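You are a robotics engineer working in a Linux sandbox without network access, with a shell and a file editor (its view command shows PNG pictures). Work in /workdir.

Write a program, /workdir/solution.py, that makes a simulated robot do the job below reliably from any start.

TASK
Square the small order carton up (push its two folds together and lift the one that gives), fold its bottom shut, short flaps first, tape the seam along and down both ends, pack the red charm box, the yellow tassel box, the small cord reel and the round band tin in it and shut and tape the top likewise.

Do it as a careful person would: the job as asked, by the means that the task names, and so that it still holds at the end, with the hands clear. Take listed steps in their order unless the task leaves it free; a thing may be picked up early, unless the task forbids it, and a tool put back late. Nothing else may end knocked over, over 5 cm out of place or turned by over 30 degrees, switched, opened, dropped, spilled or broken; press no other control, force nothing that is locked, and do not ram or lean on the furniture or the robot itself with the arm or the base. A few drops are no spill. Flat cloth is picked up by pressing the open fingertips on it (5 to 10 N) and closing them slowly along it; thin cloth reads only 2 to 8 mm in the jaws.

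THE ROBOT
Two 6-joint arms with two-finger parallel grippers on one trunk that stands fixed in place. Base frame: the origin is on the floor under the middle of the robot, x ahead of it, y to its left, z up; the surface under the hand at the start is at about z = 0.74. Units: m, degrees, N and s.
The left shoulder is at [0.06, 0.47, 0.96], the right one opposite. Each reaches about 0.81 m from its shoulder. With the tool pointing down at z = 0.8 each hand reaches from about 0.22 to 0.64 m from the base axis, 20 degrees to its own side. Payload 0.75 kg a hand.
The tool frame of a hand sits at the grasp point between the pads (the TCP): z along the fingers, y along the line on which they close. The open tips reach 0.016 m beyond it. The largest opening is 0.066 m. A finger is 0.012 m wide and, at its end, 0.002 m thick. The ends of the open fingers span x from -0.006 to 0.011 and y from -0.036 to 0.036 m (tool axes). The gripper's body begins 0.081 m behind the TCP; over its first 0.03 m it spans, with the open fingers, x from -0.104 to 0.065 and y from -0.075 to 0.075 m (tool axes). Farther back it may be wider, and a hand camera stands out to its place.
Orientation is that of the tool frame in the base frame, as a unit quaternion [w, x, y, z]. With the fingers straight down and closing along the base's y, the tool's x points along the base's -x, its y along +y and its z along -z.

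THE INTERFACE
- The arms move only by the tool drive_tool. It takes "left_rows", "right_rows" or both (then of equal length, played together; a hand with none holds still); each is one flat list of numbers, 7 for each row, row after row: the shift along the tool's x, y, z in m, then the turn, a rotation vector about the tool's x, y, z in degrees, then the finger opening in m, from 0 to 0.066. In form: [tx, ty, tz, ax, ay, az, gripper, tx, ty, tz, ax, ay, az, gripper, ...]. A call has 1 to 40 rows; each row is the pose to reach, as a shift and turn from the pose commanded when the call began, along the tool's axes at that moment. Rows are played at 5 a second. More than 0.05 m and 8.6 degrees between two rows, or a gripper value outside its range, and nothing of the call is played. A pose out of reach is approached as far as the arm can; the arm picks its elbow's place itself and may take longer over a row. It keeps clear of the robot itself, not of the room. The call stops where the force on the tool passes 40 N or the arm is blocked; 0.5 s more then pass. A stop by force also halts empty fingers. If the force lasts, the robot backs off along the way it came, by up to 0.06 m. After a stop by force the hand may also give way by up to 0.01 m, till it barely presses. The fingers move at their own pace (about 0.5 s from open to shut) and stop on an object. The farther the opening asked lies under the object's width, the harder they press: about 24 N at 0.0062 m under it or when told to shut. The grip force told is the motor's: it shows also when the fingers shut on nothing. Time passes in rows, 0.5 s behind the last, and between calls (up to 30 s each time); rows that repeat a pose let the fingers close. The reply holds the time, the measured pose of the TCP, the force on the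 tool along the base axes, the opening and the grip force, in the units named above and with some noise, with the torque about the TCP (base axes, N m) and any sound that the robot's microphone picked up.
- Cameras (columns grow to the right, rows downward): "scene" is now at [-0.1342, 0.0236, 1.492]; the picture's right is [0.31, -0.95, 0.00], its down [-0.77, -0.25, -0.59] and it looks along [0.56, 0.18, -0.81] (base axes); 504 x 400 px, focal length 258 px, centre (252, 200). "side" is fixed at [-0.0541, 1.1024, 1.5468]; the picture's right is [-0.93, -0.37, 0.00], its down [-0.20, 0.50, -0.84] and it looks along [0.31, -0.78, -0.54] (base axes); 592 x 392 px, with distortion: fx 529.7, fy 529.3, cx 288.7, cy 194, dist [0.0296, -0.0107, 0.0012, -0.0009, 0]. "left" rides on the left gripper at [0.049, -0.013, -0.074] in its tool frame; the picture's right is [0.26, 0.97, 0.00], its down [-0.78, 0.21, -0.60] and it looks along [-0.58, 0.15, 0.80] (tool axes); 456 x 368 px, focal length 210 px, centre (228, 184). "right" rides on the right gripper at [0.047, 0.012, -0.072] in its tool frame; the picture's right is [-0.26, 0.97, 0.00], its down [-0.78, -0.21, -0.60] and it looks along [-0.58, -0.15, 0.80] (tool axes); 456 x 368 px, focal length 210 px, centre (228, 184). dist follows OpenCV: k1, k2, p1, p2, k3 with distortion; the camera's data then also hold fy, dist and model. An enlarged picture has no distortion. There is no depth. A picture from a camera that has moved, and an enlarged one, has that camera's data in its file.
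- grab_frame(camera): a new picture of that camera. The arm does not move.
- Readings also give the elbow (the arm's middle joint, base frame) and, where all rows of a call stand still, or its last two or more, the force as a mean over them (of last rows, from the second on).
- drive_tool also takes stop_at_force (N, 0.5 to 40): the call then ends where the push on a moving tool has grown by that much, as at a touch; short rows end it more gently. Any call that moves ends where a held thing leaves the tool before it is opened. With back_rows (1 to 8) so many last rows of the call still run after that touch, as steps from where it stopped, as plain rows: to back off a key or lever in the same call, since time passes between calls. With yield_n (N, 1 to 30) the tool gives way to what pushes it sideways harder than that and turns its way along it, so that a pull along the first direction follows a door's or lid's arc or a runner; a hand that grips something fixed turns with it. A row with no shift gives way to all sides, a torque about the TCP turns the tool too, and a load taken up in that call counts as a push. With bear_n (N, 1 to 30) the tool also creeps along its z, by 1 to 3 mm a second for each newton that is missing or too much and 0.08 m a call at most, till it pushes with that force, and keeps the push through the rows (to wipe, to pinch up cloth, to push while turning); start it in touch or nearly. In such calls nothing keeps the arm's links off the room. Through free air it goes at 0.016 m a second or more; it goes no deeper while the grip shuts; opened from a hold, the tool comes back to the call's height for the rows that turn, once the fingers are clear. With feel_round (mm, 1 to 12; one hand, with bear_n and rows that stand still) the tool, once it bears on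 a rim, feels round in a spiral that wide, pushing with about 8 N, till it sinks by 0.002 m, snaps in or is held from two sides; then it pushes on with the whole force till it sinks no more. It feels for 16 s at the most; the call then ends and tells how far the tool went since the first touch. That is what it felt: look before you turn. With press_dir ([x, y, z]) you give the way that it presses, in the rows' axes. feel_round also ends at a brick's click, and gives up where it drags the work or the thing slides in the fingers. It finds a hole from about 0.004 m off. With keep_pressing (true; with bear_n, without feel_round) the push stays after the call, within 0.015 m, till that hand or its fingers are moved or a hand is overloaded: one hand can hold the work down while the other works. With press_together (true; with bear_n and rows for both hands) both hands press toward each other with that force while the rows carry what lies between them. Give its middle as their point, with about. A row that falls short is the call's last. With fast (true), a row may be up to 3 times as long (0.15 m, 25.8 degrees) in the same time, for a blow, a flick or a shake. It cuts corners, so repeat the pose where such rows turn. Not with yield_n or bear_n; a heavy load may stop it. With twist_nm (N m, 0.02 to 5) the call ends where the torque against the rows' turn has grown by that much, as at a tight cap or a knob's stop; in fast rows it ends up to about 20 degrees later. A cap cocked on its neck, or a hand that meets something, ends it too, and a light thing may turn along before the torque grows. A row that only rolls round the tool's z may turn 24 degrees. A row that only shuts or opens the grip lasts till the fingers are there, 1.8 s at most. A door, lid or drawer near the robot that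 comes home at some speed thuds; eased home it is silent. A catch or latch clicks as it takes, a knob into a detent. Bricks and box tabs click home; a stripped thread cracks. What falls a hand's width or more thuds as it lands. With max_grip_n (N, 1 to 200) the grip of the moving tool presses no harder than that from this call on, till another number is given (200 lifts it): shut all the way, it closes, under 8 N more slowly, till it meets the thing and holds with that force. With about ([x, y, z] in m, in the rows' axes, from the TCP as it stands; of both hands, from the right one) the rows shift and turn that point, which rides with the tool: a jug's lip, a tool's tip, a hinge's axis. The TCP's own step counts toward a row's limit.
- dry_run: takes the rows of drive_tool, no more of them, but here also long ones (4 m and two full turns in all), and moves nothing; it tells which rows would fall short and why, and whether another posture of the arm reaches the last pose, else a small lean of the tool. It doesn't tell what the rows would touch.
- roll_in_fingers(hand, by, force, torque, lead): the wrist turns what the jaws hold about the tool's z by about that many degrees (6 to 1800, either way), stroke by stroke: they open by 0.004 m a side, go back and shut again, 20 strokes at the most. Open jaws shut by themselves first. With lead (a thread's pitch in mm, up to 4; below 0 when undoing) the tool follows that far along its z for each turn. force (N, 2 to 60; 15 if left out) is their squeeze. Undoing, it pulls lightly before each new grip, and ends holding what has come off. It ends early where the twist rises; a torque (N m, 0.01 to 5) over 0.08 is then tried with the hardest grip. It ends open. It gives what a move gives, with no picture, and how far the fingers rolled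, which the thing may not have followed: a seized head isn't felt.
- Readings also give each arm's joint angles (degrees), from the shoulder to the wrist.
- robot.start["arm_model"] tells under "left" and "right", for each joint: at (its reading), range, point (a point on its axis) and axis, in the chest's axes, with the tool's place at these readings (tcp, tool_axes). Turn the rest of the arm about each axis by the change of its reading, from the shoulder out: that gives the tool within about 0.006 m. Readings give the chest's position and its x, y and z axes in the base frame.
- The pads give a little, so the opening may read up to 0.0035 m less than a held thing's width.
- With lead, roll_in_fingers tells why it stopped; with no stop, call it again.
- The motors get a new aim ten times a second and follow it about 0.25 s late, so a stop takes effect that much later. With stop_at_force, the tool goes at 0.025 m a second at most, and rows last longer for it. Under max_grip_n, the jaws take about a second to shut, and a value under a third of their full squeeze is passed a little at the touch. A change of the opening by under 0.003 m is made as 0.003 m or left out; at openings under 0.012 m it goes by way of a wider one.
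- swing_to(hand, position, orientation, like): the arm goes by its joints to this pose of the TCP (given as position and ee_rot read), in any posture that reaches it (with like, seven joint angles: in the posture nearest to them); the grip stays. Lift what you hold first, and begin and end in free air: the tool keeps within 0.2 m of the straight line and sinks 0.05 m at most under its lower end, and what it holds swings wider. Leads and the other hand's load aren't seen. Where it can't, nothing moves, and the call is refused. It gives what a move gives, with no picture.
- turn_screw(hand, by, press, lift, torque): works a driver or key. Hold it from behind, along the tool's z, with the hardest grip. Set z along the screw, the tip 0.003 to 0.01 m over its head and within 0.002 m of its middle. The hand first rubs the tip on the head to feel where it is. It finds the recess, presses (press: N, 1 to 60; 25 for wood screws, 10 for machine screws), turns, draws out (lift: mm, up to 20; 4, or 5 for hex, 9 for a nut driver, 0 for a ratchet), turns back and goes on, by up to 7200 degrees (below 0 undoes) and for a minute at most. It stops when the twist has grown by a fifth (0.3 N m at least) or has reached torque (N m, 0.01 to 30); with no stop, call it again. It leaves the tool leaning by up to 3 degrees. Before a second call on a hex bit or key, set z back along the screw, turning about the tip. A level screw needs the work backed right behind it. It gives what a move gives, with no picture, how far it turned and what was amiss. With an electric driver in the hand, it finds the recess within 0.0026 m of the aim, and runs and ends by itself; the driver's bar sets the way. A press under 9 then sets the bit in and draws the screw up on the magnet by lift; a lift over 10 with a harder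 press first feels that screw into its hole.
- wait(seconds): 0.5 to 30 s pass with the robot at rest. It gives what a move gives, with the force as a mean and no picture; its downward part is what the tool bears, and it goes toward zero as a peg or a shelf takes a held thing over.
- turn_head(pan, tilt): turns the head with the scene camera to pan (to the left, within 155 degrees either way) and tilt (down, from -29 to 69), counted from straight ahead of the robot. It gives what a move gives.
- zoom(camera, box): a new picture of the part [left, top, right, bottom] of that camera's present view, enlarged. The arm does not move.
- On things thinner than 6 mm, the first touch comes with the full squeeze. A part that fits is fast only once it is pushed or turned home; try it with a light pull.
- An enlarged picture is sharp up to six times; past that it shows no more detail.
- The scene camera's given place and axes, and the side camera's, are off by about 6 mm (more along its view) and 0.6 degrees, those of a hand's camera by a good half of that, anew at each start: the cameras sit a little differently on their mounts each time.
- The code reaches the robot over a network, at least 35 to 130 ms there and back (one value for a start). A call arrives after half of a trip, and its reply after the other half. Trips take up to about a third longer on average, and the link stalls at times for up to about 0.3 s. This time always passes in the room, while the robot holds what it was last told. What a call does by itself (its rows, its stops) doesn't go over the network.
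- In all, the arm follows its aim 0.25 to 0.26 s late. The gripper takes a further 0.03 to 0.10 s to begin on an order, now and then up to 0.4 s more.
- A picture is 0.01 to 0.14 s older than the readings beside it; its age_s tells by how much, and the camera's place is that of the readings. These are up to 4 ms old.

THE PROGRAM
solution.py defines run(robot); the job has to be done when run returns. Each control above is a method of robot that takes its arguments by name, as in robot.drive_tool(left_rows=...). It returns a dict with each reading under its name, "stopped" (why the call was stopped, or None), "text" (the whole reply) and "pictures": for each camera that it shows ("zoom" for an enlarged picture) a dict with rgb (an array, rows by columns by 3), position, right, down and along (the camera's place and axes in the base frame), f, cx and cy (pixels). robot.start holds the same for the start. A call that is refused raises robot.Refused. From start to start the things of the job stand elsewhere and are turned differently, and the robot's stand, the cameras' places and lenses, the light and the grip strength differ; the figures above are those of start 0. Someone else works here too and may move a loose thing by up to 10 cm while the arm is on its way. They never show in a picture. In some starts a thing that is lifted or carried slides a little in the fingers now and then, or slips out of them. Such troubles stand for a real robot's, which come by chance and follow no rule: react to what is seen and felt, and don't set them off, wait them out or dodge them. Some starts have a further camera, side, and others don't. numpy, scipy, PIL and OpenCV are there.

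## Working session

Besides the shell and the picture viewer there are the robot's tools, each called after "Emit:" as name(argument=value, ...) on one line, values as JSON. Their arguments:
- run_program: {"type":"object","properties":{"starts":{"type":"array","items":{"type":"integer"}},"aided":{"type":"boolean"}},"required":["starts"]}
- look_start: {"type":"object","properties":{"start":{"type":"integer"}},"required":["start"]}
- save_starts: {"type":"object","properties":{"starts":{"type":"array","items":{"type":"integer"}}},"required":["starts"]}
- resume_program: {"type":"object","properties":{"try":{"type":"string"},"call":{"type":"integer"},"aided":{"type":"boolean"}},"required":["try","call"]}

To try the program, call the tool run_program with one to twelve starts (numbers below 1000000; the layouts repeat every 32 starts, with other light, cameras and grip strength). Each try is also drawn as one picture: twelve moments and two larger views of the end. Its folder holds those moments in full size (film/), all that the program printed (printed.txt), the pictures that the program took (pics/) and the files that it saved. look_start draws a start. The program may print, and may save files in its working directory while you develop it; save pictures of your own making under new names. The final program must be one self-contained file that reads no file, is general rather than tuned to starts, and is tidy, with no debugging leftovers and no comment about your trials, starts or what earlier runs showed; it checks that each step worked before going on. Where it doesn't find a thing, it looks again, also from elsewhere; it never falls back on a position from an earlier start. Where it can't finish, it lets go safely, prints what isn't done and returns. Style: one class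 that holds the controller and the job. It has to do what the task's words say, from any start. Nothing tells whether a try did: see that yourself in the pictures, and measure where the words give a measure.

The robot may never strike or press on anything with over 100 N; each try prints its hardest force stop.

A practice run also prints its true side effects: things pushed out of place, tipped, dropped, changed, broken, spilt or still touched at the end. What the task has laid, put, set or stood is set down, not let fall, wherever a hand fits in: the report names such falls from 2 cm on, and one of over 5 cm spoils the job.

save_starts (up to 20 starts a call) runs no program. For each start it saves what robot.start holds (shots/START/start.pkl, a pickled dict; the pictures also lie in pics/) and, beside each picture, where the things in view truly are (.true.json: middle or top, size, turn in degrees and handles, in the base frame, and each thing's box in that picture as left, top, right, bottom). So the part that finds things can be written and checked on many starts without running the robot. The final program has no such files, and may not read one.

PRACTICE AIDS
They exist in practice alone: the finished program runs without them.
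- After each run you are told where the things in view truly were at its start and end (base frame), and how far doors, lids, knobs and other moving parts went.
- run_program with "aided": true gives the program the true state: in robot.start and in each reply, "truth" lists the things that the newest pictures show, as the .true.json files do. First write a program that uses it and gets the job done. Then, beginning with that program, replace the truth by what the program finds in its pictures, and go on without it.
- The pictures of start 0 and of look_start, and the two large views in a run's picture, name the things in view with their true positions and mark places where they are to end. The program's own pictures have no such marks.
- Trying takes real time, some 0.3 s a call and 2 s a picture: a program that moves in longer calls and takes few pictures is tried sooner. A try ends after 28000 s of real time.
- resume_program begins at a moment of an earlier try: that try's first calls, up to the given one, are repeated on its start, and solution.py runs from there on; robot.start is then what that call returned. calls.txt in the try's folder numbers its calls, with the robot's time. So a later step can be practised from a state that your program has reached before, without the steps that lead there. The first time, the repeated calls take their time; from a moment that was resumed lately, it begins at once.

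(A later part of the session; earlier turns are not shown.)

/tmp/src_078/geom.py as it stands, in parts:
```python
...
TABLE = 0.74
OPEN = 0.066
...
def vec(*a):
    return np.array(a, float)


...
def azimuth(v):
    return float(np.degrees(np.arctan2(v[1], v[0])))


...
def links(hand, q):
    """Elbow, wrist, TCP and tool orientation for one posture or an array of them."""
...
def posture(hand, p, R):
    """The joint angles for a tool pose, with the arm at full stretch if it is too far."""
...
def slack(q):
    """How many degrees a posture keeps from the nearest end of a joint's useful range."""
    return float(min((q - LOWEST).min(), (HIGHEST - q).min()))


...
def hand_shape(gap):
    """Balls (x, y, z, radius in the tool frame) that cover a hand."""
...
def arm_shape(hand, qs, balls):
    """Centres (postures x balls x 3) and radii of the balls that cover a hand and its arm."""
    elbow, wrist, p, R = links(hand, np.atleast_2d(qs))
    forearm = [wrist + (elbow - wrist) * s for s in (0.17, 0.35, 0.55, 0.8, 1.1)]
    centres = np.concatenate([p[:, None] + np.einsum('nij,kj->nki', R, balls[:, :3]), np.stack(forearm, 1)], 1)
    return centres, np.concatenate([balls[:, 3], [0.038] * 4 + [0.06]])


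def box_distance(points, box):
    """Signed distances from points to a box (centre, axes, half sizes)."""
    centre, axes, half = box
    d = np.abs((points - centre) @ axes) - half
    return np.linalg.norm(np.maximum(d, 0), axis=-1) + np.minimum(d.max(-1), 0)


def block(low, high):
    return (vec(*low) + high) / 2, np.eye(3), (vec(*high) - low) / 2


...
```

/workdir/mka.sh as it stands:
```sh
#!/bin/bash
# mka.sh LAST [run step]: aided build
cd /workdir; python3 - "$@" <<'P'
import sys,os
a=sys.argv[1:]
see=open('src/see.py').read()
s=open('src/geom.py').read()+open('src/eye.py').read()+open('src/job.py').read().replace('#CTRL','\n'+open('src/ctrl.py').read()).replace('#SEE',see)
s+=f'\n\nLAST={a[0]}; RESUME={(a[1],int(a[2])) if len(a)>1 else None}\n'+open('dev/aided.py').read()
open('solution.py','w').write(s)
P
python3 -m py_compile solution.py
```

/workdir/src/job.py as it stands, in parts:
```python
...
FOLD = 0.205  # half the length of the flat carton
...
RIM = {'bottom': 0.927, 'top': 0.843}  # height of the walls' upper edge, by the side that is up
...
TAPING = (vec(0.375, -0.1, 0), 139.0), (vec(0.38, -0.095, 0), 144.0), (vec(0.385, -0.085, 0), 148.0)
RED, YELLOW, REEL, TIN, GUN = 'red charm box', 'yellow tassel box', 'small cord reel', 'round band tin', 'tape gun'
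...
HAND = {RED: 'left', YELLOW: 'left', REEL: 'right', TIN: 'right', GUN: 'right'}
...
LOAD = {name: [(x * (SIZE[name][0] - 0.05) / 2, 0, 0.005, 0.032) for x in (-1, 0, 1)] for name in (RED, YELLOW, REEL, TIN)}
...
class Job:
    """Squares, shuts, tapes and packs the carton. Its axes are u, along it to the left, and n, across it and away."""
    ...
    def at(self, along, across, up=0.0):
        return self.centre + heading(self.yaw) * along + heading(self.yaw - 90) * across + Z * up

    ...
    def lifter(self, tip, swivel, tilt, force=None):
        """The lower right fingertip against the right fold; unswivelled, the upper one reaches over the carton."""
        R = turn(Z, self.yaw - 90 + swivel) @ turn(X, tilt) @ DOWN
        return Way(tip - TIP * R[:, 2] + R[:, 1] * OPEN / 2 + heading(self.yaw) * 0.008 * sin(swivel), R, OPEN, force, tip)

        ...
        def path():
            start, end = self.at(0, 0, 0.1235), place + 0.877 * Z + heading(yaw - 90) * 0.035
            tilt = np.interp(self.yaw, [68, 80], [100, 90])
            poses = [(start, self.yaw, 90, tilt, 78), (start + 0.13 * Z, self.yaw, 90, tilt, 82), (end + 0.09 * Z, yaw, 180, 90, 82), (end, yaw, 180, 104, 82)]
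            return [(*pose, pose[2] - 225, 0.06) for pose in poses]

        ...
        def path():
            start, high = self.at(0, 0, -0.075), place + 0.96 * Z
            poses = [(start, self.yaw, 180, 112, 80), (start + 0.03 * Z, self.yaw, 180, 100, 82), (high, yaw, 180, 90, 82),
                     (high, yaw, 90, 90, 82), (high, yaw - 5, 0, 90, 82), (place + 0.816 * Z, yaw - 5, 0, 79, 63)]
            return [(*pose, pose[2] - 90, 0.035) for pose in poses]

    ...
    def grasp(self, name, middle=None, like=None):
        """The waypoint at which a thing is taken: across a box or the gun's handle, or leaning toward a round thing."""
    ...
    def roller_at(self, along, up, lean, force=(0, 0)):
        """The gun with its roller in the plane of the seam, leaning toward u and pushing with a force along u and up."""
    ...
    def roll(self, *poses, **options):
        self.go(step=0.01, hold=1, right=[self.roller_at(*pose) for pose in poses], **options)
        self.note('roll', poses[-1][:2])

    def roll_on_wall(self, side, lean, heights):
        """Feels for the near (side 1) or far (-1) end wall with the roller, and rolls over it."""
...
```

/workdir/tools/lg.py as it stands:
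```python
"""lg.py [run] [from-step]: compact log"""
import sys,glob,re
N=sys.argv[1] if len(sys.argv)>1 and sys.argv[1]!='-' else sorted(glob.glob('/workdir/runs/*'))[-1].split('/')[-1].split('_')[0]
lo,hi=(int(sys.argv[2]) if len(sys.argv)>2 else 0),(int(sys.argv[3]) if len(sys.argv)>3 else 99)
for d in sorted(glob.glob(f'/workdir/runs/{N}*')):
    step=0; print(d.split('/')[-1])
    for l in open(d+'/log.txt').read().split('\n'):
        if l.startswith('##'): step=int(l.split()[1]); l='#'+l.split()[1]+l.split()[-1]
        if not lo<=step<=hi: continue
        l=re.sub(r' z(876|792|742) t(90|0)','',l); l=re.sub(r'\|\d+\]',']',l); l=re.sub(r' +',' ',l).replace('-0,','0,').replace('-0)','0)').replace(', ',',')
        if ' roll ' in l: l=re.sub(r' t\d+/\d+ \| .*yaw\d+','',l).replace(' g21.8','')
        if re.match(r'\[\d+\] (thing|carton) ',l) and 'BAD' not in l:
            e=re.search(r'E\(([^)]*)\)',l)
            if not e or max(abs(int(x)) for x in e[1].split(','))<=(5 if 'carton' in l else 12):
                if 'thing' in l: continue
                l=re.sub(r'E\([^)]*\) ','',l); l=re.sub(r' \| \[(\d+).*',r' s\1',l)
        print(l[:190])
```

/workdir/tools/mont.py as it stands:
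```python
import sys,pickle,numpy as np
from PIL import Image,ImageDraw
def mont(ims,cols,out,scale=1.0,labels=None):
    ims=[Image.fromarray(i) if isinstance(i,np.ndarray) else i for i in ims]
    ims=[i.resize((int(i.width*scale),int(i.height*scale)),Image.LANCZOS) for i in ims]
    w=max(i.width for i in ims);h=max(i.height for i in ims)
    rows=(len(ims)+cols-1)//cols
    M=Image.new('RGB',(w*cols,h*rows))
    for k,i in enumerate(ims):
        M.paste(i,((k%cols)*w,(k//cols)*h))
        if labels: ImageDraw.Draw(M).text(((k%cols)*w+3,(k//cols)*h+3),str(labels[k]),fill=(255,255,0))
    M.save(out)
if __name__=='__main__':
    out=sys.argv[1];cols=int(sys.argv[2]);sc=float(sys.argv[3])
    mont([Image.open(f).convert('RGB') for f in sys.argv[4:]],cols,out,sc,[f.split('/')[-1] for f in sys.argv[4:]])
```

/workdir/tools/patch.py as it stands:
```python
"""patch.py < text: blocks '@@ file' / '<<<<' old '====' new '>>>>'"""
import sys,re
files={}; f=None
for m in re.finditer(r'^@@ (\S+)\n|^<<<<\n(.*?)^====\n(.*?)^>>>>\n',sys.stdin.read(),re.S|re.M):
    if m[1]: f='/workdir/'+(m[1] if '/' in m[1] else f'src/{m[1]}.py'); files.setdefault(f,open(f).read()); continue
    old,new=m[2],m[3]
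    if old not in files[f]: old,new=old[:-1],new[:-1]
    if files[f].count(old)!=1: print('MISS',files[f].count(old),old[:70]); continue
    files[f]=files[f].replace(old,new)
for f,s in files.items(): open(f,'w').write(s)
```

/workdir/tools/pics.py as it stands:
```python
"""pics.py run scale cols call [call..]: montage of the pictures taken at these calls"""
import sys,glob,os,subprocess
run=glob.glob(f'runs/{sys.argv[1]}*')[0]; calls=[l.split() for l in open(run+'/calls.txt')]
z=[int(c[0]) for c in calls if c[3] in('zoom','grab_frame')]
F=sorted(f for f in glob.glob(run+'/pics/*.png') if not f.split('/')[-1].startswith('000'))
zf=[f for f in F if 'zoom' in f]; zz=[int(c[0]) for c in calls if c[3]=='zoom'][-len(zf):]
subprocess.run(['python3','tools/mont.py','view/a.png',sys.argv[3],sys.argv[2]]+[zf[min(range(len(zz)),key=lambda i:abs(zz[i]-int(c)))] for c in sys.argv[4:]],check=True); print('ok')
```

```bash
cd /workdir && cat src/geom.py | sed -n 1,176p | grep -vE '^\s*$' | cut -c1-170 | sed -n 1,200p | grep -E "^def |^[A-Z_]+.* = |^Way|^Held|^class" 
```

```text
HANDS = ('left', 'right')
SIDE = {'left': 1.0, 'right': -1.0}
OTHER = {'left': 'right', 'right': 'left'}
X, Y, Z = np.eye(3)
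TABLE = 0.74
OPEN = 0.066
TIP = 0.016
def vec(*a):
def norm(v):
def unit(v):
def sin(deg):
def cos(deg):
def wrap(deg, period=360.0):
def heading(deg):
def azimuth(v):
def turn(axis, deg):
def rotvec(R):
def between(a, b, share):
def frame(z, y):
def aim(az, tilt, roll=0.0):
UPPER, FORE, WRIST, CRANK = 0.3058, 0.3, 0.2, 11.3
LOWEST = vec(-170, -95, 28, -170, 12, -172)
HIGHEST = vec(170, 68, 165, 170, 120, 172)
STIFFNESS = vec(78, 500, 450, 30, 80, 25)  # N m per radian
DRAG = vec(0.06, 0.65, 0.44, 0.25, 0.26, 0.18)  # degrees by which friction holds each joint back
MOST_STRAIN = 0.05  # how far a command may lie beyond the hand before the arm counts as blocked
def shoulder(hand):
def links(hand, q):
def forward(hand, q):
def posture(hand, p, R):
def slack(q):
def torques(hand, q, force, at):
def hand_shape(gap):
def arm_shape(hand, qs, balls):
def box_distance(points, box):
def block(low, high):
Way = namedtuple('Way', 'p R gap force at', defaults=(None, None, None))
Held = namedtuple('Held', 'name way place')
def tip_at(tip, R, gap=None, force=None):
def moved(way, shift):
class Trouble(Exception):
```

```bash
cd /workdir && cat > tools/mod.py <<'P'
import re
def load():
    s=open('/workdir/src/geom.py').read()+open('/workdir/src/eye.py').read()+open('/workdir/src/job.py').read().replace('#CTRL','\n'+open('/workdir/src/ctrl.py').read()).replace('#SEE',open('/workdir/src/see.py').read())
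    g={}; exec(s,g); return g
P
cat > /tmp/a.py <<'P'
import sys; sys.path.insert(0,'/workdir/tools'); import mod; globals().update(mod.load())
import pickle
class R: start=pickle.load(open('/workdir/shots/0/start.pkl','rb'))
J=Job(R)
for st in RIM:
  for place,yaw in TAPING[::2]:
    J.centre,J.yaw,J.stance=place+RIM[st]*Z,yaw,st
    for lean in (56,64,72,80):
        w=J.roller_at(.134,-.055,lean); q=posture('right',w.p,w.R); L=links('right',q)
        c,r=arm_shape('right',q[None],np.vstack([hand_shape(0),LOAD[GUN]]))
        print(st,yaw,lean,q.round().astype(int),'slack %.0f'%slack(q),'wrist',L[1].round(2),'plat %.3f'%(box_distance(c,block((-0.4,-0.7,0),(0.18,0.7,0.83)))-r).min())
P
python3 /tmp/a.py; sed -n '/^def hand_shape/,/^def box_distance/p' src/geom.py; grep -h -i "meet\|itself" runs/08*/log.txt runs/07[5-9]*/log.txt | cut -c1-150 | sort | uniq | head -5
```

```text
bottom 139.0 56 [ 96  45  53 -65  88  31] slack 23 wrist [0.   0.08 1.09] plat 0.073
bottom 139.0 64 [ 98  53  45 -70  93  27] slack 15 wrist [-0.02  0.1   1.05] plat 0.069
bottom 139.0 72 [100  61  37 -75  97  22] slack 7 wrist [-0.04  0.11  1.01] plat 0.063
bottom 139.0 80 [101  71  25 -81 100  14] slack -3 wrist [-0.05  0.12  0.97] plat 0.043
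bottom 148.0 56 [ 98  34  72 -67  79  36] slack 34 wrist [-0.01  0.03  1.09] plat 0.070
bottom 148.0 64 [101  41  68 -71  84  35] slack 27 wrist [-0.04  0.05  1.05] plat 0.065
bottom 148.0 72 [102  47  64 -76  88  33] slack 21 wrist [-0.06  0.06  1.01] plat 0.058
bottom 148.0 80 [104  54  60 -81  92  31] slack 14 wrist [-0.07  0.07  0.97] plat 0.043
top 139.0 56 [ 96  50  60 -65  83  42] slack 18 wrist [0.   0.08 1.01] plat 0.031
top 139.0 64 [ 98  59  50 -70  89  37] slack 9 wrist [-0.02  0.1   0.97] plat 0.017
top 139.0 72 [100  69  38 -74  95  30] slack -1 wrist [-0.04  0.11  0.93] plat -0.004
top 139.0 80 [101  86  12 -81 100  15] slack -18 wrist [-0.05  0.12  0.88] plat -0.041
top 148.0 56 [ 98  41  77 -69  74  47] slack 27 wrist [-0.01  0.03  1.01] plat 0.026
top 148.0 64 [101  48  71 -73  80  45] slack 20 wrist [-0.04  0.05  0.97] plat 0.011
top 148.0 72 [102  56  64 -77  86  42] slack 12 wrist [-0.06  0.06  0.93] plat -0.004
top 148.0 80 [104  64  57 -81  90  38] slack 4 wrist [-0.07  0.07  0.88] plat -0.041
def hand_shape(gap):
    """Balls (x, y, z, radius in the tool frame) that cover a hand."""
    balls = [(-0.082, 0, -0.108, 0.03), (-0.045, 0, -0.115, 0.02), (0.05, 0, -0.08, 0.018),
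             (0, 0, -0.14, 0.038), (0, 0, -0.19, 0.038)]
    balls += [(0, y, -0.102, 0.026) for y in (-0.055, -0.02, 0.02, 0.055)]
    for s in (-1, 1):
        balls += [(0, s * (gap / 2 + y), z, r) for y, z, r in ((0, 0.012, 0.006), (0.006, -0.018, 0.011), (0.012, -0.055, 0.018))]
    return np.array(balls)


def arm_shape(hand, qs, balls):
    """Centres (postures x balls x 3) and radii of the balls that cover a hand and its arm."""
    elbow, wrist, p, R = links(hand, np.atleast_2d(qs))
    forearm = [wrist + (elbow - wrist) * s for s in (0.17, 0.35, 0.55, 0.8, 1.1)]
    centres = np.concatenate([p[:, None] + np.einsum('nij,kj->nki', R, balls[:, :3]), np.stack(forearm, 1)], 1)
    return centres, np.concatenate([balls[:, 3], [0.038] * 4 + [0.06]])


def box_distance(points, box):
   TEXT 108 right hand out of reach, approached as far as the arm can: row 3 (row 3: the arm would meet the robot's body; short by 0.005 m and
   TEXT 109 right hand out of reach, approached as far as the arm can: row 1 (row 1: the arm would meet the robot's body; short by 0.026 m and
   TEXT 125 right hand out of reach, approached as far as the arm can: row 3 (row 3: the arm would meet the robot's body; short by 0.005 m and
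   TEXT 126 right hand out of reach, approached as far as the arm can: row 1 (row 1: the arm would meet the robot's body; short by 0.022 m and
   TEXT 144 right hand out of reach, approached as far as the arm can: row 3 (row 3: the arm would meet the robot's body; short by 0.005 m and
```

```bash
cd /workdir && python3 tools/patch.py <<'P'
@@ job
<<<<
[(-0.03, 0)] * 7 + [(0, 5), (0.05, 12), (0.126, 20)]], bearing=-7.5 * Z)
        self.roll((0.135, 0.02, 30), (0.148, 0.012, 54), (0.15, -0.03, 56))
====
[(-0.03, 0)] * 7 + [(0.03, 7), (0.132, 9)]], bearing=-7.5 * Z)
        lean = 68 if self.stance == 'bottom' else 62  # as far as the robot's body allows, which keeps the blade off the wall
        self.roll((0.138, 0.022, 25), (0.148, 0.012, lean), (0.15, -0.03, lean))
>>>>
<<<<
        self.roll_on_wall(1, 56, (-0.03, -0.01, -0.065))
        self.roll((0.15, -0.04, 54), (0.155, 0.025, 48))
====
        self.roll_on_wall(1, lean, (-0.03, -0.008, -0.065))
        self.roll((0.15, -0.04, lean - 2), (0.155, 0.025, 48))
>>>>
P
./mka.sh 9 080_start18 7; python3 tools/lg.py 080_start7 7 7 | cut -c1-150 | head -40; python3 tools/lg.py 080_start18 3 4 | cut -c1-150
```

```text
080_start7
#7@169
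[173] tent : L e(0,1,-1) F(1,-2,11) g45 R e(-1,-1,1) F(2,1,0) g0 | wall89 L96 N89 F90 R93 d(1,-2) yaw135
[185] at tape: L e(0,1,-1) F(1,0,12) g45 R e(0,2,2) F(-2,1,2) g44 gunyaw7/6.0 tool7
[188] gripped tape: L e(0,1,-1) F(2,-2,12) g45 R e(1,2,2) F(-4,1,4) g22 gunyaw7/6.0 tool7
[190] carton 2% wall89 L96 N89 F90 R93 d(1,-2) yaw135 s91
 route -4,14,99,7,44,165 -5,-27,108,-9,42,83 27,6,72,8,62,-20
 STOP 191 in row 18 (right hand): the held thing left the tool r-47,-291,35 F0,0,0
!TROUBLE the tape gun is not in the hand
[195] carton 3% N53 R93 F54 L96 d(0,0) yaw135 s90
[200] tent : L e(1,-4,0) F(0,-2,9) g46 | wall88 L96 N88 F90 d(2,0) yaw135 thud
[204] thing tap BAD25% 
[205] thing tap 17% E(23,-16,-25)
[207] thing tap BAD21% 
[208] thing tap 16% E(24,-17,-25)
[210] thing tap BAD21% 
[211] thing tap 17% E(24,-16,-25)
[213] thing tap BAD21% 
[214] thing tap 16% E(23,-16,-25)
[216] thing tap BAD21% 
!TROUBLE the tape gun is not where it was seen
[221] carton 3% N53 R93 F54 L96 d(4,1) yaw135 s91
[226] tent : L e(3,-2,-1) F(0,0,10) g45 | wall88 L95 N89 F90 R93 d(3,0) yaw135
[227] thing tap 16% E(23,-16,-24)
[230] thing tap BAD21% 
[231] thing tap 17% E(23,-16,-24)
[233] thing tap BAD21% 
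[234] thing tap 16% E(23,-15,-24)
[236] thing tap BAD22% 
[237] thing tap 16% E(22,-15,-24)
[239] thing tap BAD22% 
[240] thing tap 16% E(22,-15,-24)
[242] thing tap BAD22% 
!TROUBLE the tape gun is not where it was seen
[247] carton 3% N53 R93 F54 L95 d(6,-1) yaw135 s91
[253] tent : L e(1,-2,1) F(2,-2,8) g45 | wall88 L95 N87 F89 d(4,-1) yaw135
[254] thing tap 17% E(22,-15,-25)
[257] thing tap BAD21% 
[258] thing tap 17% E(22,-14,-24)
[260] thing tap BAD20% 
080_start18
#3@116
[119] carton 2% wall93 d(-3,2) yaw99 s94
[122] clamped : L e(-5,-3,-2) F(-4,10,1) g60 R e(1,3,0) F(1,-9,1) g0 | wall90 d(-5,7) yaw101 l<6,-33,-7> r<4,-35,-10>
[124] clamped : L e(-8,-3,-2) F(-2,8,-3) g60 R e(2,4,-2) F(2,-8,-2) g0 | wall87 pitch-6 d(-2,7) yaw101 z869 t2 l<5,-38,-10> r<4,-33,-8>
[126] clamped : L e(-5,-2,-4) F(-4,9,0) g60 R e(4,1,-4) F(1,-11,0) g0 | wall80 pitch-45 d(3,-57) yaw106 z954 t91 l<10,-49,-29> r<1,-33,15>
[128] clamped : L e(-2,-4,4) F(-2,8,4) g60 R e(3,1,-1) F(1,-10,2) g0 | wall80 L-0 R-0 F0 N0 pitch-15 d(8,-10) yaw107 z883 t91 l<7,-53,-5> r<2,-32,15>
[130] carton 3% E(-16,0,0) wall79 L-0 R-0 F0 pitch-11 d(9,-9) yaw107 z882 t90 | [99,1,-2]
[132] carton 3% wall86 L-0 R-0 F0 pitch-10 d(1,-4) yaw108 z881 t90 s94
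[134] carton 2% wall92 L-0 R-0 F0 pitch-10 d(-6,-1) yaw108 z881 t90 s87
[136] carton 2% wall89 L-0 R-0 F0 pitch-10 d(6,-2) yaw107 z881 t90 s89
[138] carton 2% wall89 R-0 L0 F0 N0 d(2,-5) yaw106 s90
#4@138
[141] carton 2% wall89 L0 R-0 N0 F0 d(2,0) yaw106 s90
[143] shorts in : L e(11,0,10) F(2,1,8) g66 R e(26,-18,31) F(-2,-11,27) g64 | wall89 R50 L78 F0 N0 d(-24,6) yaw109
!TROUBLE the short flaps jam
[148] carton 5% wall92 R23 L38 N0 F0 d(-11,-9) yaw107 s88
[151] carton 5% wall92 R23 L38 N0 F0 d(-3,1) yaw107 s88
[156] clamped : L e(2,2,-2) F(-3,9,0) g61 R e(2,4,2) F(0,-7,1) g0 | wall90 R23 L38 N0 F0 d(-3,-1) yaw106 l<7,-21,29> r<2,-17,33>
[158] clamped : L e(-3,-2,1) F(-1,2,-2) g61 R e(1,2,4) F(-1,-7,2) g0 | wall83 R23 L38 N-3 F-0 d(28,10) yaw112 z877 t90 l<7,0,32> r<3,-16,33>
[160] clamped : L e(-4,-3,1) F(-3,6,1) g61 R e(4,1,4) F(5,-3,-1) g0 | wall82 R23 L38 F-1 N-3 d(4,-23) yaw110 l<8,15,32> r<2,-17,35>
[162] carton 4% E(-13,-1,-1) wall82 R23 L38 F-1 N-3 d(5,-23) yaw110 | [97,-1,-1]
[164] carton 4% E(-13,-1,-1) wall82 R23 L38 F-1 N-3 d(13,1) yaw110 | [97,0,-1]
[166] carton 6% E(-11,-1,-1) wall82 R23 L38 N-4 F-1 d(13,4) yaw118 | [97,-1,-1]
[168] carton 6% E(-12,-1,-1) wall82 R23 L38 N-4 F-1 d(11,1) yaw118 | [97,0,-1]
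[171] carton 6% E(-12,-1,0) wall82 R23 L38 N-4 F-1 d(12,1) yaw118 | [98,0,-1]
[176] clamped : L e(1,4,-1) F(-4,8,0) g61 R e(-6,6,0) F(6,-4,-2) g0 | wall82 R23 L38 N-3 F-1 d(10,3) yaw123 l<7,-10,30> r<3,-39,32>
[178] clamped : L e(-1,1,0) F(-3,4,1) g61 R e(-4,7,7) F(1,-6,3) g0 | wall82 R23 L38 N-4 F-1 d(10,3) yaw123 l<5,4,31> r<4,-22,38>
[180] clamped : L e(-5,-1,1) F(-2,6,3) g61 R e(-1,3,5) F(4,-3,0) g0 | wall79 R23 L38 F-3 N-6 d(12,-27) yaw116 l<12,29,33> r<0,-32,36>
[182] carton 5% E(-19,-2,-1) wall79 R23 L38 N-6 F-3 d(12,-27) yaw116 | [100,-4,-2]
[184] carton 6% E(-15,-2,0) wall81 R23 L38 N-5 F-2 d(15,1) yaw115 | [99,1,-2]
[187] carton 6% E(-15,-2,-1) wall81 R23 L38 N-5 F-2 d(15,2) yaw115 | [99,1,-2]
[192] clamped : L e(0,1,-2) F(-4,9,2) g61 R e(-5,4,-1) F(4,-7,0) g0 | wall80 R23 L38 N-5 F-2 d(11,5) yaw122 l<7,-13,29> r<4,-46,30>
[194] clamped : L e(-2,-2,-1) F(-4,7,1) g61 R e(-2,6,8) F(0,-8,4) g0 | wall79 R23 L38 F-2 N-6 d(12,7) yaw123 l<6,9,31> r<5,-24,39>
[196] clamped : L e(-5,-4,1) F(-3,4,1) g61 R e(0,4,5) F(5,-4,0) g0 | wall75 R23 L38 N-10 F-4 d(15,-23) yaw120 l<12,32,32> r<0,-45,36>
[198] carton 7% E(-19,-2,-2) wall75 R23 L38 N-10 F-4 d(16,-22) yaw120 | [101,1,-1]
[200] carton 5% E(-14,-1,0) wall82 R23 L37 F-1 N-3 d(15,-16) yaw112 | [97,2,-2]
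[203] carton 5% E(-14,-1,0) wall82 R23 L37 N-3 F-1 d(14,1) yaw112 | [97,0,-2]
[205] shorts in : L e(1,-3,8) F(-3,4,9) g66 R e(5,-2,5) F(0,-1,5) g66 | wall88 R73 L84 F-1 N-2 d(-3,1) yaw111
[209] shorts bent : L e(-1,-4,4) F(1,-3,0) g21 R e(-1,0,3) F(0,0,3) g22 | wall87 L158 R151 F-1 N-2 d(1,-1) yaw111
[212] carton 1% E(-6,1,0) wall88 L106 R106 N-2 F-1 d(2,-1) yaw111 | [92,-1,-1]
```

Emit:
resume_program(try="080_start18", call=244, aided=true)

```text
start 18: the program ran to its end; ended at 592 s after 113 calls; force stops 0; side effects: none; picture: runs/081_start18/film.png
truly, at the start (base frame, m): red charm box middle [0.323, 0.231, 0.758], turned 165.0 degrees; small order carton inside top [0.31, 0.041, 0.828], turned -80.0 degrees; yellow tassel box middle [0.596, 0.168, 0.756], turned -22.0 degrees; small cord reel middle [0.355, -0.274, 0.759], turned -73.0 degrees; round band tin middle [0.478, -0.267, 0.755], turned 123.0 degrees; small order carton left top flap middle [0.436, 0.099, 0.749], turned to 0.0 degrees (shut 90.0, open 0.0); small order carton back wall middle [0.383, -0.118, 0.752], turned to 178.0 degrees (shut 90.0, open 0.0); small order carton left wall middle [0.348, 0.084, 0.749], turned to 2.0 degrees (shut 90.0, open 0.0); small order carton back bottom flap middle [0.29, -0.134, 0.752], turned to 0.0 degrees (shut 90.0, open 0.0); small order carton right wall middle [0.389, -0.153, 0.745], turned to 2.0 degrees (shut 90.0, open 0.0); small order carton right bottom flap middle [0.3, -0.168, 0.745], turned to -0.0 degrees (shut 90.0, open 0.0); small order carton front top flap middle [0.446, 0.065, 0.742], turned to 0.0 degrees (shut 90.0, open 0.0); small order carton back top flap middle [0.475, -0.102, 0.752],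 turned to 0.0 degrees (shut 90.0, open 0.0); small order carton left bottom flap middle [0.259, 0.068, 0.749], turned to 0.0 degrees (shut 90.0, open 0.0); small order carton right top flap middle [0.477, -0.137, 0.745], turned to -0.0 degrees (shut 90.0, open 0.0); small order carton front bottom flap middle [0.261, 0.033, 0.742], turned to 0.0 degrees (shut 90.0, open 0.0)
truly, at the end (base frame, m): small order carton middle [0.444, 0.025, 0.792], turned -84.0 degrees; red charm box middle [0.304, 0.259, 0.758], turned 165.0 degrees; small order carton inside top [0.358, 0.016, 0.748], turned -84.0 degrees; yellow tassel box middle [0.596, 0.168, 0.756], turned -22.0 degrees; small cord reel middle [0.338, -0.308, 0.759], turned -106.0 degrees; round band tin middle [0.478, -0.267, 0.755], turned 123.0 degrees; small order carton right top flap middle [0.37, -0.107, 0.882], turned to -0.0 degrees (shut 90.0, open 0.0); small order carton left top flap middle [0.345, 0.136, 0.882], turned to 0.0 degrees (shut 90.0, open 0.0); small order carton left wall middle [0.345, 0.136, 0.792], turned to 88.9 degrees (shut 90.0, open 0.0); small order carton right wall middle [0.37, -0.107, 0.792], turned to 88.9 degrees (shut 90.0, open 0.0); small order carton left bottom flap middle [0.35, 0.093, 0.748], turned to 93.0 degrees (shut 90.0, open 0.0); small order carton right bottom flap middle [0.365, -0.064, 0.747], turned to 91.6 degrees (shut 90.0, open 0.0); small order carton front top flap middle [0.444, 0.025, 0.886], turned to -0.6 degrees (shut 90.0, open 0.0); small order carton front bottom flap middle [0.401, 0.021, 0.742], turned to 90.4 degrees (shut 90.0, open 0.0); small order carton back top flap middle [0.272, 0.004, 0.886], turned to 0.8 degrees (shut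 90.0, open 0.0); small order carton back wall middle [0.271, 0.004, 0.792], turned to 91.1 degrees (shut 90.0, open 0.0)
truly, parts that move: small order carton left top flap turns from 90 (shut) to 0 (open) degrees: 0 at the start, 0 to 0 on the way, 0 at the end; small order carton back wall turns from 90 (shut) to 0 (open) degrees: 178 at the start, 45 to 178 on the way, 91.1 at the end; small order carton left wall turns from 90 (shut) to 0 (open) degrees: 2 at the start, 2 to 135 on the way, 88.9 at the end; small order carton back bottom flap turns from 90 (shut) to 0 (open) degrees: 0 at the start, -4.2 to 90.3 on the way, 90 at the end; small order carton right wall turns from 90 (shut) to 0 (open) degrees: 2 at the start, 2 to 135 on the way, 88.9 at the end; small order carton right bottom flap turns from 90 (shut) to 0 (open) degrees: -0 at the start, -0 to 153.3 on the way, 91.6 at the end; small order carton front top flap turns from 90 (shut) to 0 (open) degrees: 0 at the start, -4.1 to 7.7 on the way, -0.6 at the end; small order carton back top flap turns from 90 (shut) to 0 (open) degrees: 0 at the start, -1 to 6 on the way, 0.8 at the end
```

```bash
cd /workdir; python3 tools/lg.py 081 7 8 | cut -c1-140 | head -40; sed -n '/^def carton/,/^def [a-z]*(/p' src/eye.py; sed -n '/^def match/,$p' src/eye.py
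```

```text
081_start18
#7@244
[250] tent : L e(1,4,3) F(3,-2,7) g44 R e(2,-1,2) F(0,2,0) g0 | wall89 L97 N89 F88 R93 d(0,1) yaw140 z877 t90
[264] at tape: L e(1,5,2) F(2,-2,8) g44 R e(-2,0,2) F(-1,0,0) g44 gunyaw10/4.0 tool16
[267] gripped tape: L e(2,5,2) F(3,-3,8) g44 R e(-1,0,2) F(-6,0,4) g23 gunyaw10/6.0 tool16
[269] carton 2% wall89 L97 N90 F90 R93 d(1,2) yaw140 s91
 route -4,6,110,17,43,150 -6,-29,112,-2,43,73 26,9,68,12,64,-26
 roller [-3,-5,-17] [4,5,1] 0.07
 gun centre off -7,-1,-4
 lean -35
[279] roll -134,-60 read(-123,2,-56) F(-3,-3,-4) g22.9 gun(-16,0,-7) rip
[281] roll -123,-12 read(-119,5,-15) F(-7,0,-7) g23.9 gun(-16,1,-6) z877 t90 rip
[283] roll -106,36 read(-108,5,31) F(-2,3,-2) gun(-4,-2,-4)
[287] roll -106,8 read(-106,0,8) F(0,0,-4) gun(-5,-2,-3)
[289] roll -25,8 read(-28,7,6) F(-1,3,6) gun(-4,-2,-3) rip,rip,rip
[294] roll 132,8 read(124,7,1) F(1,0,-3) gun(0,0,0) rip,rip,rip,rip
[296] roll 150,-30 read(137,4,-10) F(1,0,-2) gun(10,-5,-2)
[301] roll 134,-30 read(125,8,-24) F(1,-3,-4) g23.1 gun(12,-8,-3) rip
[303] roll 125,-65 read(121,10,-58) F(9,1,-2) g24.4 gun(12,-11,2)
[305] roll 155,25 read(162,10,24) F(1,1,-6) g23.7 gun(9,-7,-2)
[308] roll 130,100 read(137,8,106) F(1,2,-4) g22.9 gun(5,-4,-1) snap
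 route 82,20,44,-37,88,15 83,17,46,-38,90,15 44,-15,73,-21,55,79 -4,5,111,16,44,150 -4,6,110,17,43,150
[317] carton 2% N90 R93 F90 L97 d(-1,-1) yaw140 s91
 taped [46,45,46,44,43,42,39,34,30,22,46,47,47]
 taped [52,49]
#8@321
[324] carton 2% wall89 L97 R93 N90 F90 d(-1,0) yaw140 s90
[329] clamped : L e(-5,0,0) F(-12,13,2) g60 R e(2,-2,3) F(12,-5,0) g0 | wall89 L97 R93 N90 F90 d(0,-2) yaw141 l<8,-9,30> r<-4,-14,33>
[331] clamped : L e(-1,-1,0) F(-6,2,3) g60 R e(4,-4,3) F(12,-5,0) g0 | wall89 L97 R93 N90 F90 d(0,-2) yaw141 z877 t90 l<8,-9,31> r<-4,-15,33
[333] clamped : L e(-6,-4,3) F(-6,13,5) g60 R e(5,-6,5) F(6,-9,0) g0 | wall89 L97 R93 N90 F90 d(-2,-1) yaw104 l<5,-10,34> r<-5,-16,35>
[336] carton 3% wall89 L97 R93 N90 F90 d(0,-1) yaw103 s91
[341] carton 3% wall89 L97 R93 N90 F90 d(2,2) yaw103 s91
[344] clamped : L e(0,1,-1) F(-5,14,1) g35 R e(-2,3,-2) F(5,-11,-4) g0 | wall89 R93 L97 F90 N90 d(-3,3) yaw105 z877 t90 l<10,0,25> r<6,9,27>
[346] clamped : L e(-5,-2,-2) F(-3,10,0) g35 R e(-2,2,-1) F(4,-10,-2) g0 | wall89 L96 R93 N90 F90 pitch-16 d(-5,-1) yaw106 z901 t91 l<9,-2,1
[348] clamped : L e(-4,-4,-1) F(0,8,-3) g35 R e(-1,-1,-4) F(3,-9,-1) g0 | wall89 L96 R93 N90 F90 pitch-15 d(114,40) yaw103 z980 t92 l<9,0,11
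[350] clamped : L e(-7,-4,1) F(-2,8,-2) g35 R e(0,3,0) F(3,-8,-1) g0 | wall89 R92 L95 N90 N90 d(123,97) yaw108 z885 t4 l<9,11,31> r<7,10,7>
[352] clamped : L e(-3,-3,0) F(-4,12,0) g35 R e(3,-5,-4) F(4,-11,-2) g0 | wall89 R92 L94 F90 N90 pitch-6 d(122,201) yaw107 z936 t84 l<18,30,
[354] clamped : L e(1,-1,5) F(-4,18,13) g35 R e(0,-2,-1) F(0,-10,1) g0 | wall89 L0 R-0 F-1 d(-6,-27) yaw94 z806 t95
[357] carton 2% wall89 R-0 L0 F-1 N1 d(-7,-26) yaw96 s90

def carton(stance, skew, near=0.0, far=0.0, short=0.0):
    """The walls and flaps of the carton about its middle, x along it; the angles are those of the upper flaps."""
    side = 0.173 * vec(-cos(skew), sin(skew), 0)
    corners = [END * X - side / 2, -END * X - side / 2, -END * X + side / 2, END * X + side / 2]
    faces = []
    for a, b, angle, length in zip(corners, corners[1:] + corners[:1], (far, short, near, short), (0.086, 0.078) * 2):
        along, rim = unit(b - a), 0.051 * Z
        faces.append([a - rim, b - rim, b + rim, a + rim])
        flaps = [(rim, Z * cos(angle) + np.cross(along, Z) * sin(angle))] + [(-rim, -Z)] * (stance != 'top')
        faces += [[p + level + s * length * way for p in (a + 0.005 * along, b - 0.005 * along) for s in (0, 1)] for level, way in flaps]
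    if stance == 'top':
        faces.append([corner - rim for corner in corners])
    if stance in RIM:
        return np.array(faces) + (RIM[stance] - 0.051) * Z
    return np.array(faces)[..., [0, 2, 1]] + (TABLE + 0.002 + side[1] / 2) * Z


def discs(view, centres, radii):
def match(view, evidence, shape, guess, spread, stiffness=0.0):
    """Finds the parameters at which a shape's silhouette covers the most evidence (1 for it, -1 against it).

    Returns them with the share of the telling pixels in and round the silhouette that contradict it."""
    guess, spread, evidence = vec(*guess), vec(*spread), evidence.astype(np.float32)

    def cost(x):
        mask = silhouette(view, shape(*guess + x * spread))
        return stiffness * x @ x - cv2.mean(evidence, mask)[0] * cv2.countNonZero(mask)

    x = np.zeros(len(guess))
    for size in (1, -0.4, 0.15):
        simplex = x + size * np.eye(len(x) + 1, len(x))
        x = minimize(cost, x, method='Nelder-Mead', options={'initial_simplex': simplex, 'xatol': 0.01, 'fatol': 5}).x
    mask = silhouette(view, shape(*guess + x * spread))
    near = cv2.dilate(mask, np.ones((15, 15))) > 0
    wrong = ((evidence * (2.0 * mask - 1) < 0) & near).sum()
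    return guess + x * spread, (wrong + 1) / (((evidence > 0) & near).sum() + wrong + 1)


def blobs(mask, thinnest=3):
    """The pixels of each connected patch of a mask, the largest first."""
    count, labels = cv2.connectedComponents(cv2.morphologyEx(mask.astype(np.uint8), cv2.MORPH_OPEN, np.ones((thinnest, thinnest))))
    return sorted((np.argwhere(labels == k)[:, ::-1] + 0.5 for k in range(1, count)), key=len, reverse=True)


def footprint(view, pixels, height):
    """Middle, yaw, length and width of the rectangle round a patch that lies at a given height."""
    middle, (length, width), yaw = cv2.minAreaRect(unproject(view, pixels, height)[:, :2].astype(np.float32))
    return vec(*middle, height), yaw + 90 * (width > length), max(length, width), min(length, width)


def carton(stance, skew, near=0.0, far=0.0, short=0.0):
    """The walls and flaps of the carton about its middle, x along it; the angles are those of the upper flaps."""
    side = 0.173 * vec(-cos(skew), sin(skew), 0)
    corners = [END * X - side / 2, -END * X - side / 2, -END * X + side / 2, END * X + side / 2]
    faces = []
    for a, b, angle, length in zip(corners, corners[1:] + corners[:1], (far, short, near, short), (0.086, 0.078) * 2):
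        along, rim = unit(b - a), 0.051 * Z
        faces.append([a - rim, b - rim, b + rim, a + rim])
        flaps = [(rim, Z * cos(angle) + np.cross(along, Z) * sin(angle))] + [(-rim, -Z)] * (stance != 'top')
        faces += [[p + level + s * length * way for p in (a + 0.005 * along, b - 0.005 * along) for s in (0, 1)] for level, way in flaps]
    if stance == 'top':
        faces.append([corner - rim for corner in corners])
    if stance in RIM:
        return np.array(faces) + (RIM[stance] - 0.051) * Z
    return np.array(faces)[..., [0, 2, 1]] + (TABLE + 0.002 + side[1] / 2) * Z


def discs(view, centres, radii):
    """The mask that balls cover in a view."""
    mask = np.zeros(view['rgb'].shape[:2], np.uint8)
    for pixel, radius, depth in zip(project(view, centres), radii, (centres - view['position']) @ view['along']):
        if depth > radius:
            cv2.circle(mask, [int(c) for c in pixel], int(view['f'] * radius / depth), 1, -1)
    return mask
```

```bash
cd /workdir; nproc; for d in runs/079_* runs/080_* runs/081_*; do echo $d $(stat -c %y $d/st*.pkl | sort | head -1 | cut -c12-19) $(stat -c %y $d/log.txt | cut -c12-19) $(stat -c %y $d/film.png | cut -c12-19) $(tail -1 $d/calls.txt | cut -c1-30); done; python3 tools/pics.py 080_start7 0.8 1 205; python3 tools/lg.py 080_start1 0 1 | cut -c1-170 | grep -v "^\[.*carton" | sed -n 1,22p | head -c 2600
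```

```text
2
runs/079_start11 04:09:16 04:30:28 00:00:00 519 916.4 s zoom
runs/079_start13 04:09:07 04:34:07 00:00:00 634 1087.3 s drive_tool
runs/079_start18 04:09:07 04:29:26 00:00:00 497 823.2 s zoom
runs/079_start4 04:09:07 04:11:41 00:00:00 150 206.2 s zoom
runs/079_start7 04:09:07 04:15:20 00:00:00 169 324.9 s zoom
runs/080_start1 04:56:18 05:00:35 00:00:00 162 186.2 s zoom
runs/080_start10 04:56:18 05:16:28 00:00:00 405 673.1 s zoom
runs/080_start11 04:56:19 05:09:15 00:00:00 256 446.3 s drive_tool
runs/080_start18 04:56:19 05:22:37 00:00:00 527 878.8 s zoom
runs/080_start4 04:56:38 05:00:53 00:00:00 138 172.8 s zoom
runs/080_start7 04:56:37 05:08:37 00:00:00 270 439.1 s zoom
runs/081_start18 07:33:13 07:37:04 00:00:00 357 592.2 s zoom
ok
080_start1
#0@0
 head -1,1,0 -0.3
 tips [[7,6],[-6,3]]
 tips [[6,-1],[-7,-5]]
 edge 0.22 wall -0.58
#1@37
[38] aside tassel [0.46,0.319,0.756] [0.5,0.33,0.756]: item-tcp(-132,-74,369) t0
[46] at tassel: L e(0,0,-1) F(0,0,1) g66 item-tcp(-11,1,10) t0
[49] gripped tassel: L e(-1,1,-3) F(-3,1,4) g44 item-tcp(-11,-2,8) t0
[57] aside charm [0.343,0.331,0.758] [0.33,0.37,0.758]: item-tcp(-13,-66,364) t0
[65] at charm: L e(-2,0,-1) F(0,0,1) g66 item-tcp(-9,-3,8) t0
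[68] gripped charm: L e(-1,1,-1) F(-1,0,6) g51 item-tcp(-8,-2,8) t0
[76] aside band [0.402,-0.224,0.755] [0.42,-0.48,0.755]: item-tcp(-68,172,375) t0
[89] at band: R e(1,0,-1) F(0,0,0) g66 item-tcp(2,5,12) t0
[92] gripped band: R e(0,0,-2) F(2,1,6) g53 item-tcp(2,5,11) t0
 route 50,22,115,-47,44,109 38,-8,125,-50,26,81 10,9,137,-68,22,103
[100] aside cord [0.291,-0.211,0.759] [0.33,-0.49,0.759]: item-tcp(45,197,363) t0
 TEXT 108 right hand out of reach,approached as far as the arm can: row 3 (row 3: the arm would meet the robot's body; short by 0.005 m and
!TROUBLE a finger landed on the small cord reel
 TEXT 109 right hand out of reach,approached as far as the arm can: row 1 (row 1: the arm would meet the robot's body; short by 0.026 m and
[116] aside cord [0.29,-0.21,0.759] [0.33,-0.49,0.759]: item-tcp(30,192,355) t0
```

View /workdir/view/a.png

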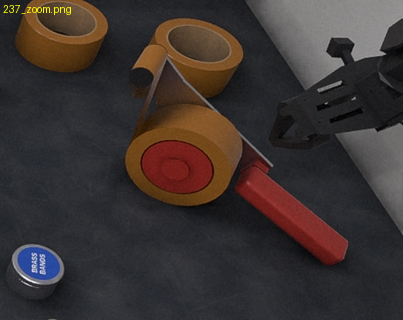

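```bash
cd /workdir && python3 tools/lg.py 080_start4 2 2 | cut -c1-170 | head -12; grep -h "touch\|folds\|opened" runs/080_start4/log.txt | head -0; python3 - <<'P'
import pickle,numpy as np
L=pickle.load(open('dev/layouts.pkl','rb'))
k=list(L)[0] if isinstance(L,dict) else 0
print(type(L), L[k].keys() if isinstance(L[k],dict) else type(L[k]))
P
sed -n 1,60p tools/offline.py | cut -c1-200
```

```text
080_start4
#2@78
[81] carton 1% wall2 s4
[85] touch 0.742: L e(0,0,0) F(-2,3,10) g40 R e(0,0,-2) F(0,1,0) g66 | wall2
[87] touch 0.742: L e(0,0,0) F(-3,3,18) g41 R e(0,0,0) F(2,2,2) g65 | wall2
[89] folds 0.227 -0.189 [0.742,0.742]: L e(2,1,0) F(-3,13,18) g40 R e(5,-5,-2) F(1,-13,0) g66 | wall2
[91] opened 22 0.0: L e(2,-2,0) F(-6,14,15) g40 R e(2,-9,-10) F(2,-18,0) g66 | wall10
[93] opened 56 0.0: L e(1,16,-6) F(-2,20,-4) g40 R e(32,-33,-5) F(1,-25,8) g66 | wall3
!TROUBLE a fingertip slipped off its fold
[97] carton 3% E(31,4,-8) wall2 | [4,0,0]
[100] aside charm [0.311,0.377,0.758] [0.33,0.47,0.758]: item-tcp(23,-25,360) t0 thud
 STOP 109 in row 6 (left hand): limit at 48 N l1,-3,31 F-1,0,6
<class 'dict'> <class 'tuple'>
"""kinematic check of the job on the saved layouts: offline.py [layouts]"""
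import sys,pickle,inspect,re
src=open('src/geom.py').read()+open('src/eye.py').read()+open('src/job.py').read().replace('#CTRL','\n'+open('src/ctrl.py').read()).replace('#SEE','')
exec(src); exec(open('tools/chk.py').read())
LAY=pickle.load(open('dev/layouts.pkl','rb'))
STEPS=('square','stand_up','slide','turn_over','fold_short_flaps','fold_near_flap','fold_far_flap','hold_flaps_shut','flare_near_flap','lay_tape','put_back','put_down','flatten','align','pack','pick',
ERR={}; BACK=pickle.load(open('dev/back.pkl','rb'))
ASIDE=[]
class R0:
    def __init__(s,st): s.start=dict(st)
class Off(Job):
    def __init__(s,k):
        s.T,st=LAY[k]; super().__init__(R0(st)); s.log={}; s.w={}; s.k=k
    def call(s,name,**kw): return s.now
    def note(s,*a):
        if a[0]=='lean' and a[1]>-35: ASIDE.append('%d:%s%d@%d'%(s.k,s.stance[0],a[1],s.yaw))
        if a[0]=='aside' and min(s.free_room(a[1],a[3])-vec(.011,.029))<0: ASIDE.append('%d:%s%.0f'%(s.k,a[1].split()[-2][0],100*norm(a[2]-a[3]))+('!%.0f,%.0f'%tuple(vec(*s.free_room(a[1],a[3]))*1000)
    def play(s,tracks,**kw):
        for h in tracks:
            g=s.goal[h]; x,y,z,w=Rotation.from_matrix(g.R).as_quat(); s.now[h+'_position']=g.p; s.now[h+'_ee_rot']=[w,x,y,z]; s.gap[h]=tracks[h][-1][2]; s.sent[h]=g[:2]
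        return True
    def width(s,h):
        return GIRTH[s.held[h].name] if s.held[h] else .02
    def lies_inside(s,n): return True
    def command(s,h,before,q,strain):
        f=sys._getframe(); names=[]
        while f: names.append(f.f_code.co_name); f=f.f_back
        step=[n for n in names if n in STEPS][0]; tr='travel' in names
        s.log.setdefault((s.stance[0]+':'+step+('/t' if tr else ''),h),[]).append((q,s.gap[h],[list(x) for x in LOAD[s.held[h].name]] if s.held[h] else [],dict(s.things),s.joints(OTHER[h])))
        return forward(h,q)
    def survey(s):
        a,b=vec(*s.T['left wall']['centre']),vec(*s.T['back wall']['centre']); s.centre=vec(*((.17*a+.24*b)/.41)[:2],TABLE); s.yaw=azimuth(a-b)
        for n in (RED,YELLOW,REEL,TIN): s.things[n]=vec(*s.T[n]['centre']),s.T[n]['yaw']
        g=s.T.get('red tape gun',{'centre':[s.centre[0]+.03,min(s.centre[1]-.39,-.33),.769] if s.k not in(4,18) else [.56,-.44,.769],'yaw':(s.k*7)%19-8}); s.things[GUN]=vec(*g['centre']),g['yaw']; s.l
    def travel(s,h,way):
        try: super().travel(h,way)
        except Trouble as e:
            f=[x.function for x in inspect.stack() if x.function in STEPS][0]; ERR.setdefault((s.stance,f,str(e)),[]).append((s.k,posture(h,way.p,way.R).round().astype(int).tolist()))
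            s.goal[h]=way; s.play({h:[(0,0,way.gap or 0)]})
    def touch_table(s,h,t): s.press(h); return TABLE
    def check_tape(s): pass
    def press(s,h,*a,**k):
        if not k: g=s.goal[h]; s.go(**{h:Way(g.p-.02*Z,g.R)})
    def find_carton(s): pass
    def settle(s,*a,**k): pass
    def sight_carton(s,*a): return not a
    def taped(s): return True
    def attempt(s,f,*a): f()
    def retreat(s): pass
    def run(s):
        for _,f in s.plan(): f()
    def find(s,*a): pass
    def find_roller(s): pass
    def sight(s,*a): return True
FIX=dict(table=block((.1,-1,0),(1,1,.74)),plat=block((-.4,-1,0),(.18,1,.83)))
out={}
for k in [int(a) for a in sys.argv[1:]] or [k for k in range(32) if k!=27]:
    j=Off(k)
    try: j.run()
    except Trouble as e: print(k,'TROUBLE',e,[f.name for f in __import__('traceback').extract_tb(sys.exc_info()[2])][2:],j.stance)
```

```bash
cd /workdir && for r in 080_start1? 080_start7 080_start4; do for d in runs/$r; do echo $d $(grep -h "folds\|opened 22\|opened 56" $d/log.txt | head -3 | sed 's/\[[0-9|]*\] //; s/ g[0-9]*//g; s/ d(.*yaw/ yaw/; s/ z.*//' ); done; done; cat > /tmp/b.py <<'P'
import sys; sys.path.insert(0,'/workdir/tools'); import mod; globals().update(mod.load())
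import pickle
LAY=pickle.load(open('/workdir/dev/layouts.pkl','rb'))
for k in range(32):
    T,st=LAY[k]
    class R: start=dict(st)
    s=Job(R); a,b=vec(*T['left wall']['centre']),vec(*T['back wall']['centre']); s.centre=vec(*((.17*a+.24*b)/.41)[:2],TABLE); s.yaw=azimuth(a-b)
    for n in (RED,YELLOW,REEL,TIN): s.things[n]=vec(*T[n]['centre']),T[n]['yaw']
    sw=next((w for w in range(-85, -45, 4) if 0 < posture('right', *s.lifter(s.at(0.03 - FOLD, 0), w, 22)[:2])[5] < 166), -45)
    o=''
    for n in (RED,YELLOW,REEL,TIN):
        w=s.grasp(n); h=HAND[n]; c,r=arm_shape(h,posture(h,w.p,w.R)[None],hand_shape(OPEN)); d=(box_distance(c,block((-0.4,-0.7,0),(0.18,0.7,0.83)))-r).min()
        if d<.035: o+=' %s(%.2f,%.2f) %.0f az%.0f'%(n.split()[-2],*w.p[:2],d*1000,azimuth(w.R[:,2]))
    print(k,'%.2f,%.2f y%.0f s%d'%(*s.centre[:2],s.yaw,sw),o,end=' | ')
P
python3 /tmp/b.py; python3 tools/pics.py 080_start4 0.75 2 91 93
```

```text
runs/080_start10 folds 0.227 -0.181 [0.745,0.742]: L e(0,0,0) F(-0,11,8) R e(-0,3,1) F(-1,-10,3) | wall2 opened 22 0.0: L e(2,1,0) F(2,9,3) R e(-1,0,1) F(0,-13,1) | wall23 opened 56 0.0: L e(-1,4,-6) F(3,2,-2) R e(-4,5,1) F(-0,-5,3) | wall59
runs/080_start11 folds 0.225 -0.179 [0.741,0.741]: L e(2,-1,1) F(4,8,4) R e(2,2,-2) F(-4,-9,3) | wall2 opened 22 0.0: L e(7,8,1) F(2,11,6) R e(-3,9,-5) F(-3,-7,-1) | wall23 opened 56 0.0: L e(-1,-4,-3) F(4,3,-4) R e(1,2,-4) F(-3,-5,3) | wall61
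runs/080_start18 folds 0.224 -0.186 [0.744,0.747]: L e(0,0,-0) F(-2,13,10) R e(1,-2,-2) F(-0,-13,0) | wall2 opened 22 0.0: L e(-0,-2,-0) F(-3,14,7) R e(2,-2,-1) F(2,-13,2) | wall24 opened 56 0.0: L e(-3,2,-5) F(2,3,-4) R e(7,-5,-1) F(1,-7,5) | wall57
runs/080_start7 folds 0.229 -0.197 [0.74,0.739]: L e(3,5,-0) F(-3,14,11) R e(4,-13,2) F(2,-16,1) | wall2 opened 22 0.0: L e(-2,-1,-0) F(-1,8,4) R e(-2,2,5) F(3,-13,2) | wall24 opened 56 0.0: L e(-4,1,-4) F(0,2,-3) R e(-2,2,6) F(-2,-6,4) | wall56
runs/080_start4 folds 0.227 -0.189 [0.742,0.742]: L e(2,1,0) F(-3,13,18) R e(5,-5,-2) F(1,-13,0) | wall2 opened 22 0.0: L e(2,-2,0) F(-6,14,15) R e(2,-9,-10) F(2,-18,-0) | wall10 opened 56 0.0: L e(1,16,-6) F(-2,20,-4) R e(32,-33,-5) F(1,-25,8) | wall3
0 0.43,0.05 y90 s-85  cord(0.28,-0.20) 22 az81 | 1 0.38,0.05 y90 s-85  cord(0.29,-0.21) 26 az78 | 2 0.46,0.07 y88 s-85  cord(0.29,-0.18) 29 az81 | 3 0.48,0.00 y90 s-85  | 4 0.31,0.07 y98 s-85  | 5 0.43,-0.05 y90 s-85  | 6 0.48,-0.13 y98 s-85  | 7 0.41,-0.08 y106 s-85  | 8 0.43,-0.00 y91 s-85  | 9 0.38,0.05 y90 s-85  cord(0.29,-0.22) 22 az78 | 10 0.41,-0.13 y95 s-85  | 11 0.46,-0.08 y68 s-65  | 12 0.36,0.04 y89 s-85  | 13 0.41,0.03 y102 s-85  | 14 0.48,0.05 y90 s-85  | 15 0.43,-0.05 y90 s-85  | 16 0.39,0.08 y96 s-85  cord(0.29,-0.21) 22 az79 | 17 0.39,-0.04 y69 s-53  cord(0.30,-0.29) 26 az66 | 18 0.37,-0.03 y100 s-85  | 19 0.48,0.00 y90 s-85  | 20 0.38,0.05 y90 s-85  cord(0.28,-0.22) 18 az79 | 21 0.38,0.00 y90 s-85  | 22 0.43,-0.05 y90 s-85  | 23 0.38,0.04 y84 s-77  | 24 0.48,-0.15 y90 s-85  | 25 0.42,0.04 y95 s-85  | 26 0.45,-0.05 y91 s-85  | 27 0.42,-0.01 y-7 s-45  cord(0.28,-0.31) 13 az65 | 28 0.43,0.10 y103 s-85  | 29 0.48,-0.05 y90 s-85  | 30 0.42,0.04 y112 s-85  | 31 0.41,-0.02 y96 s-85  cord(0.31,-0.31) 33 az62 | ok
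```

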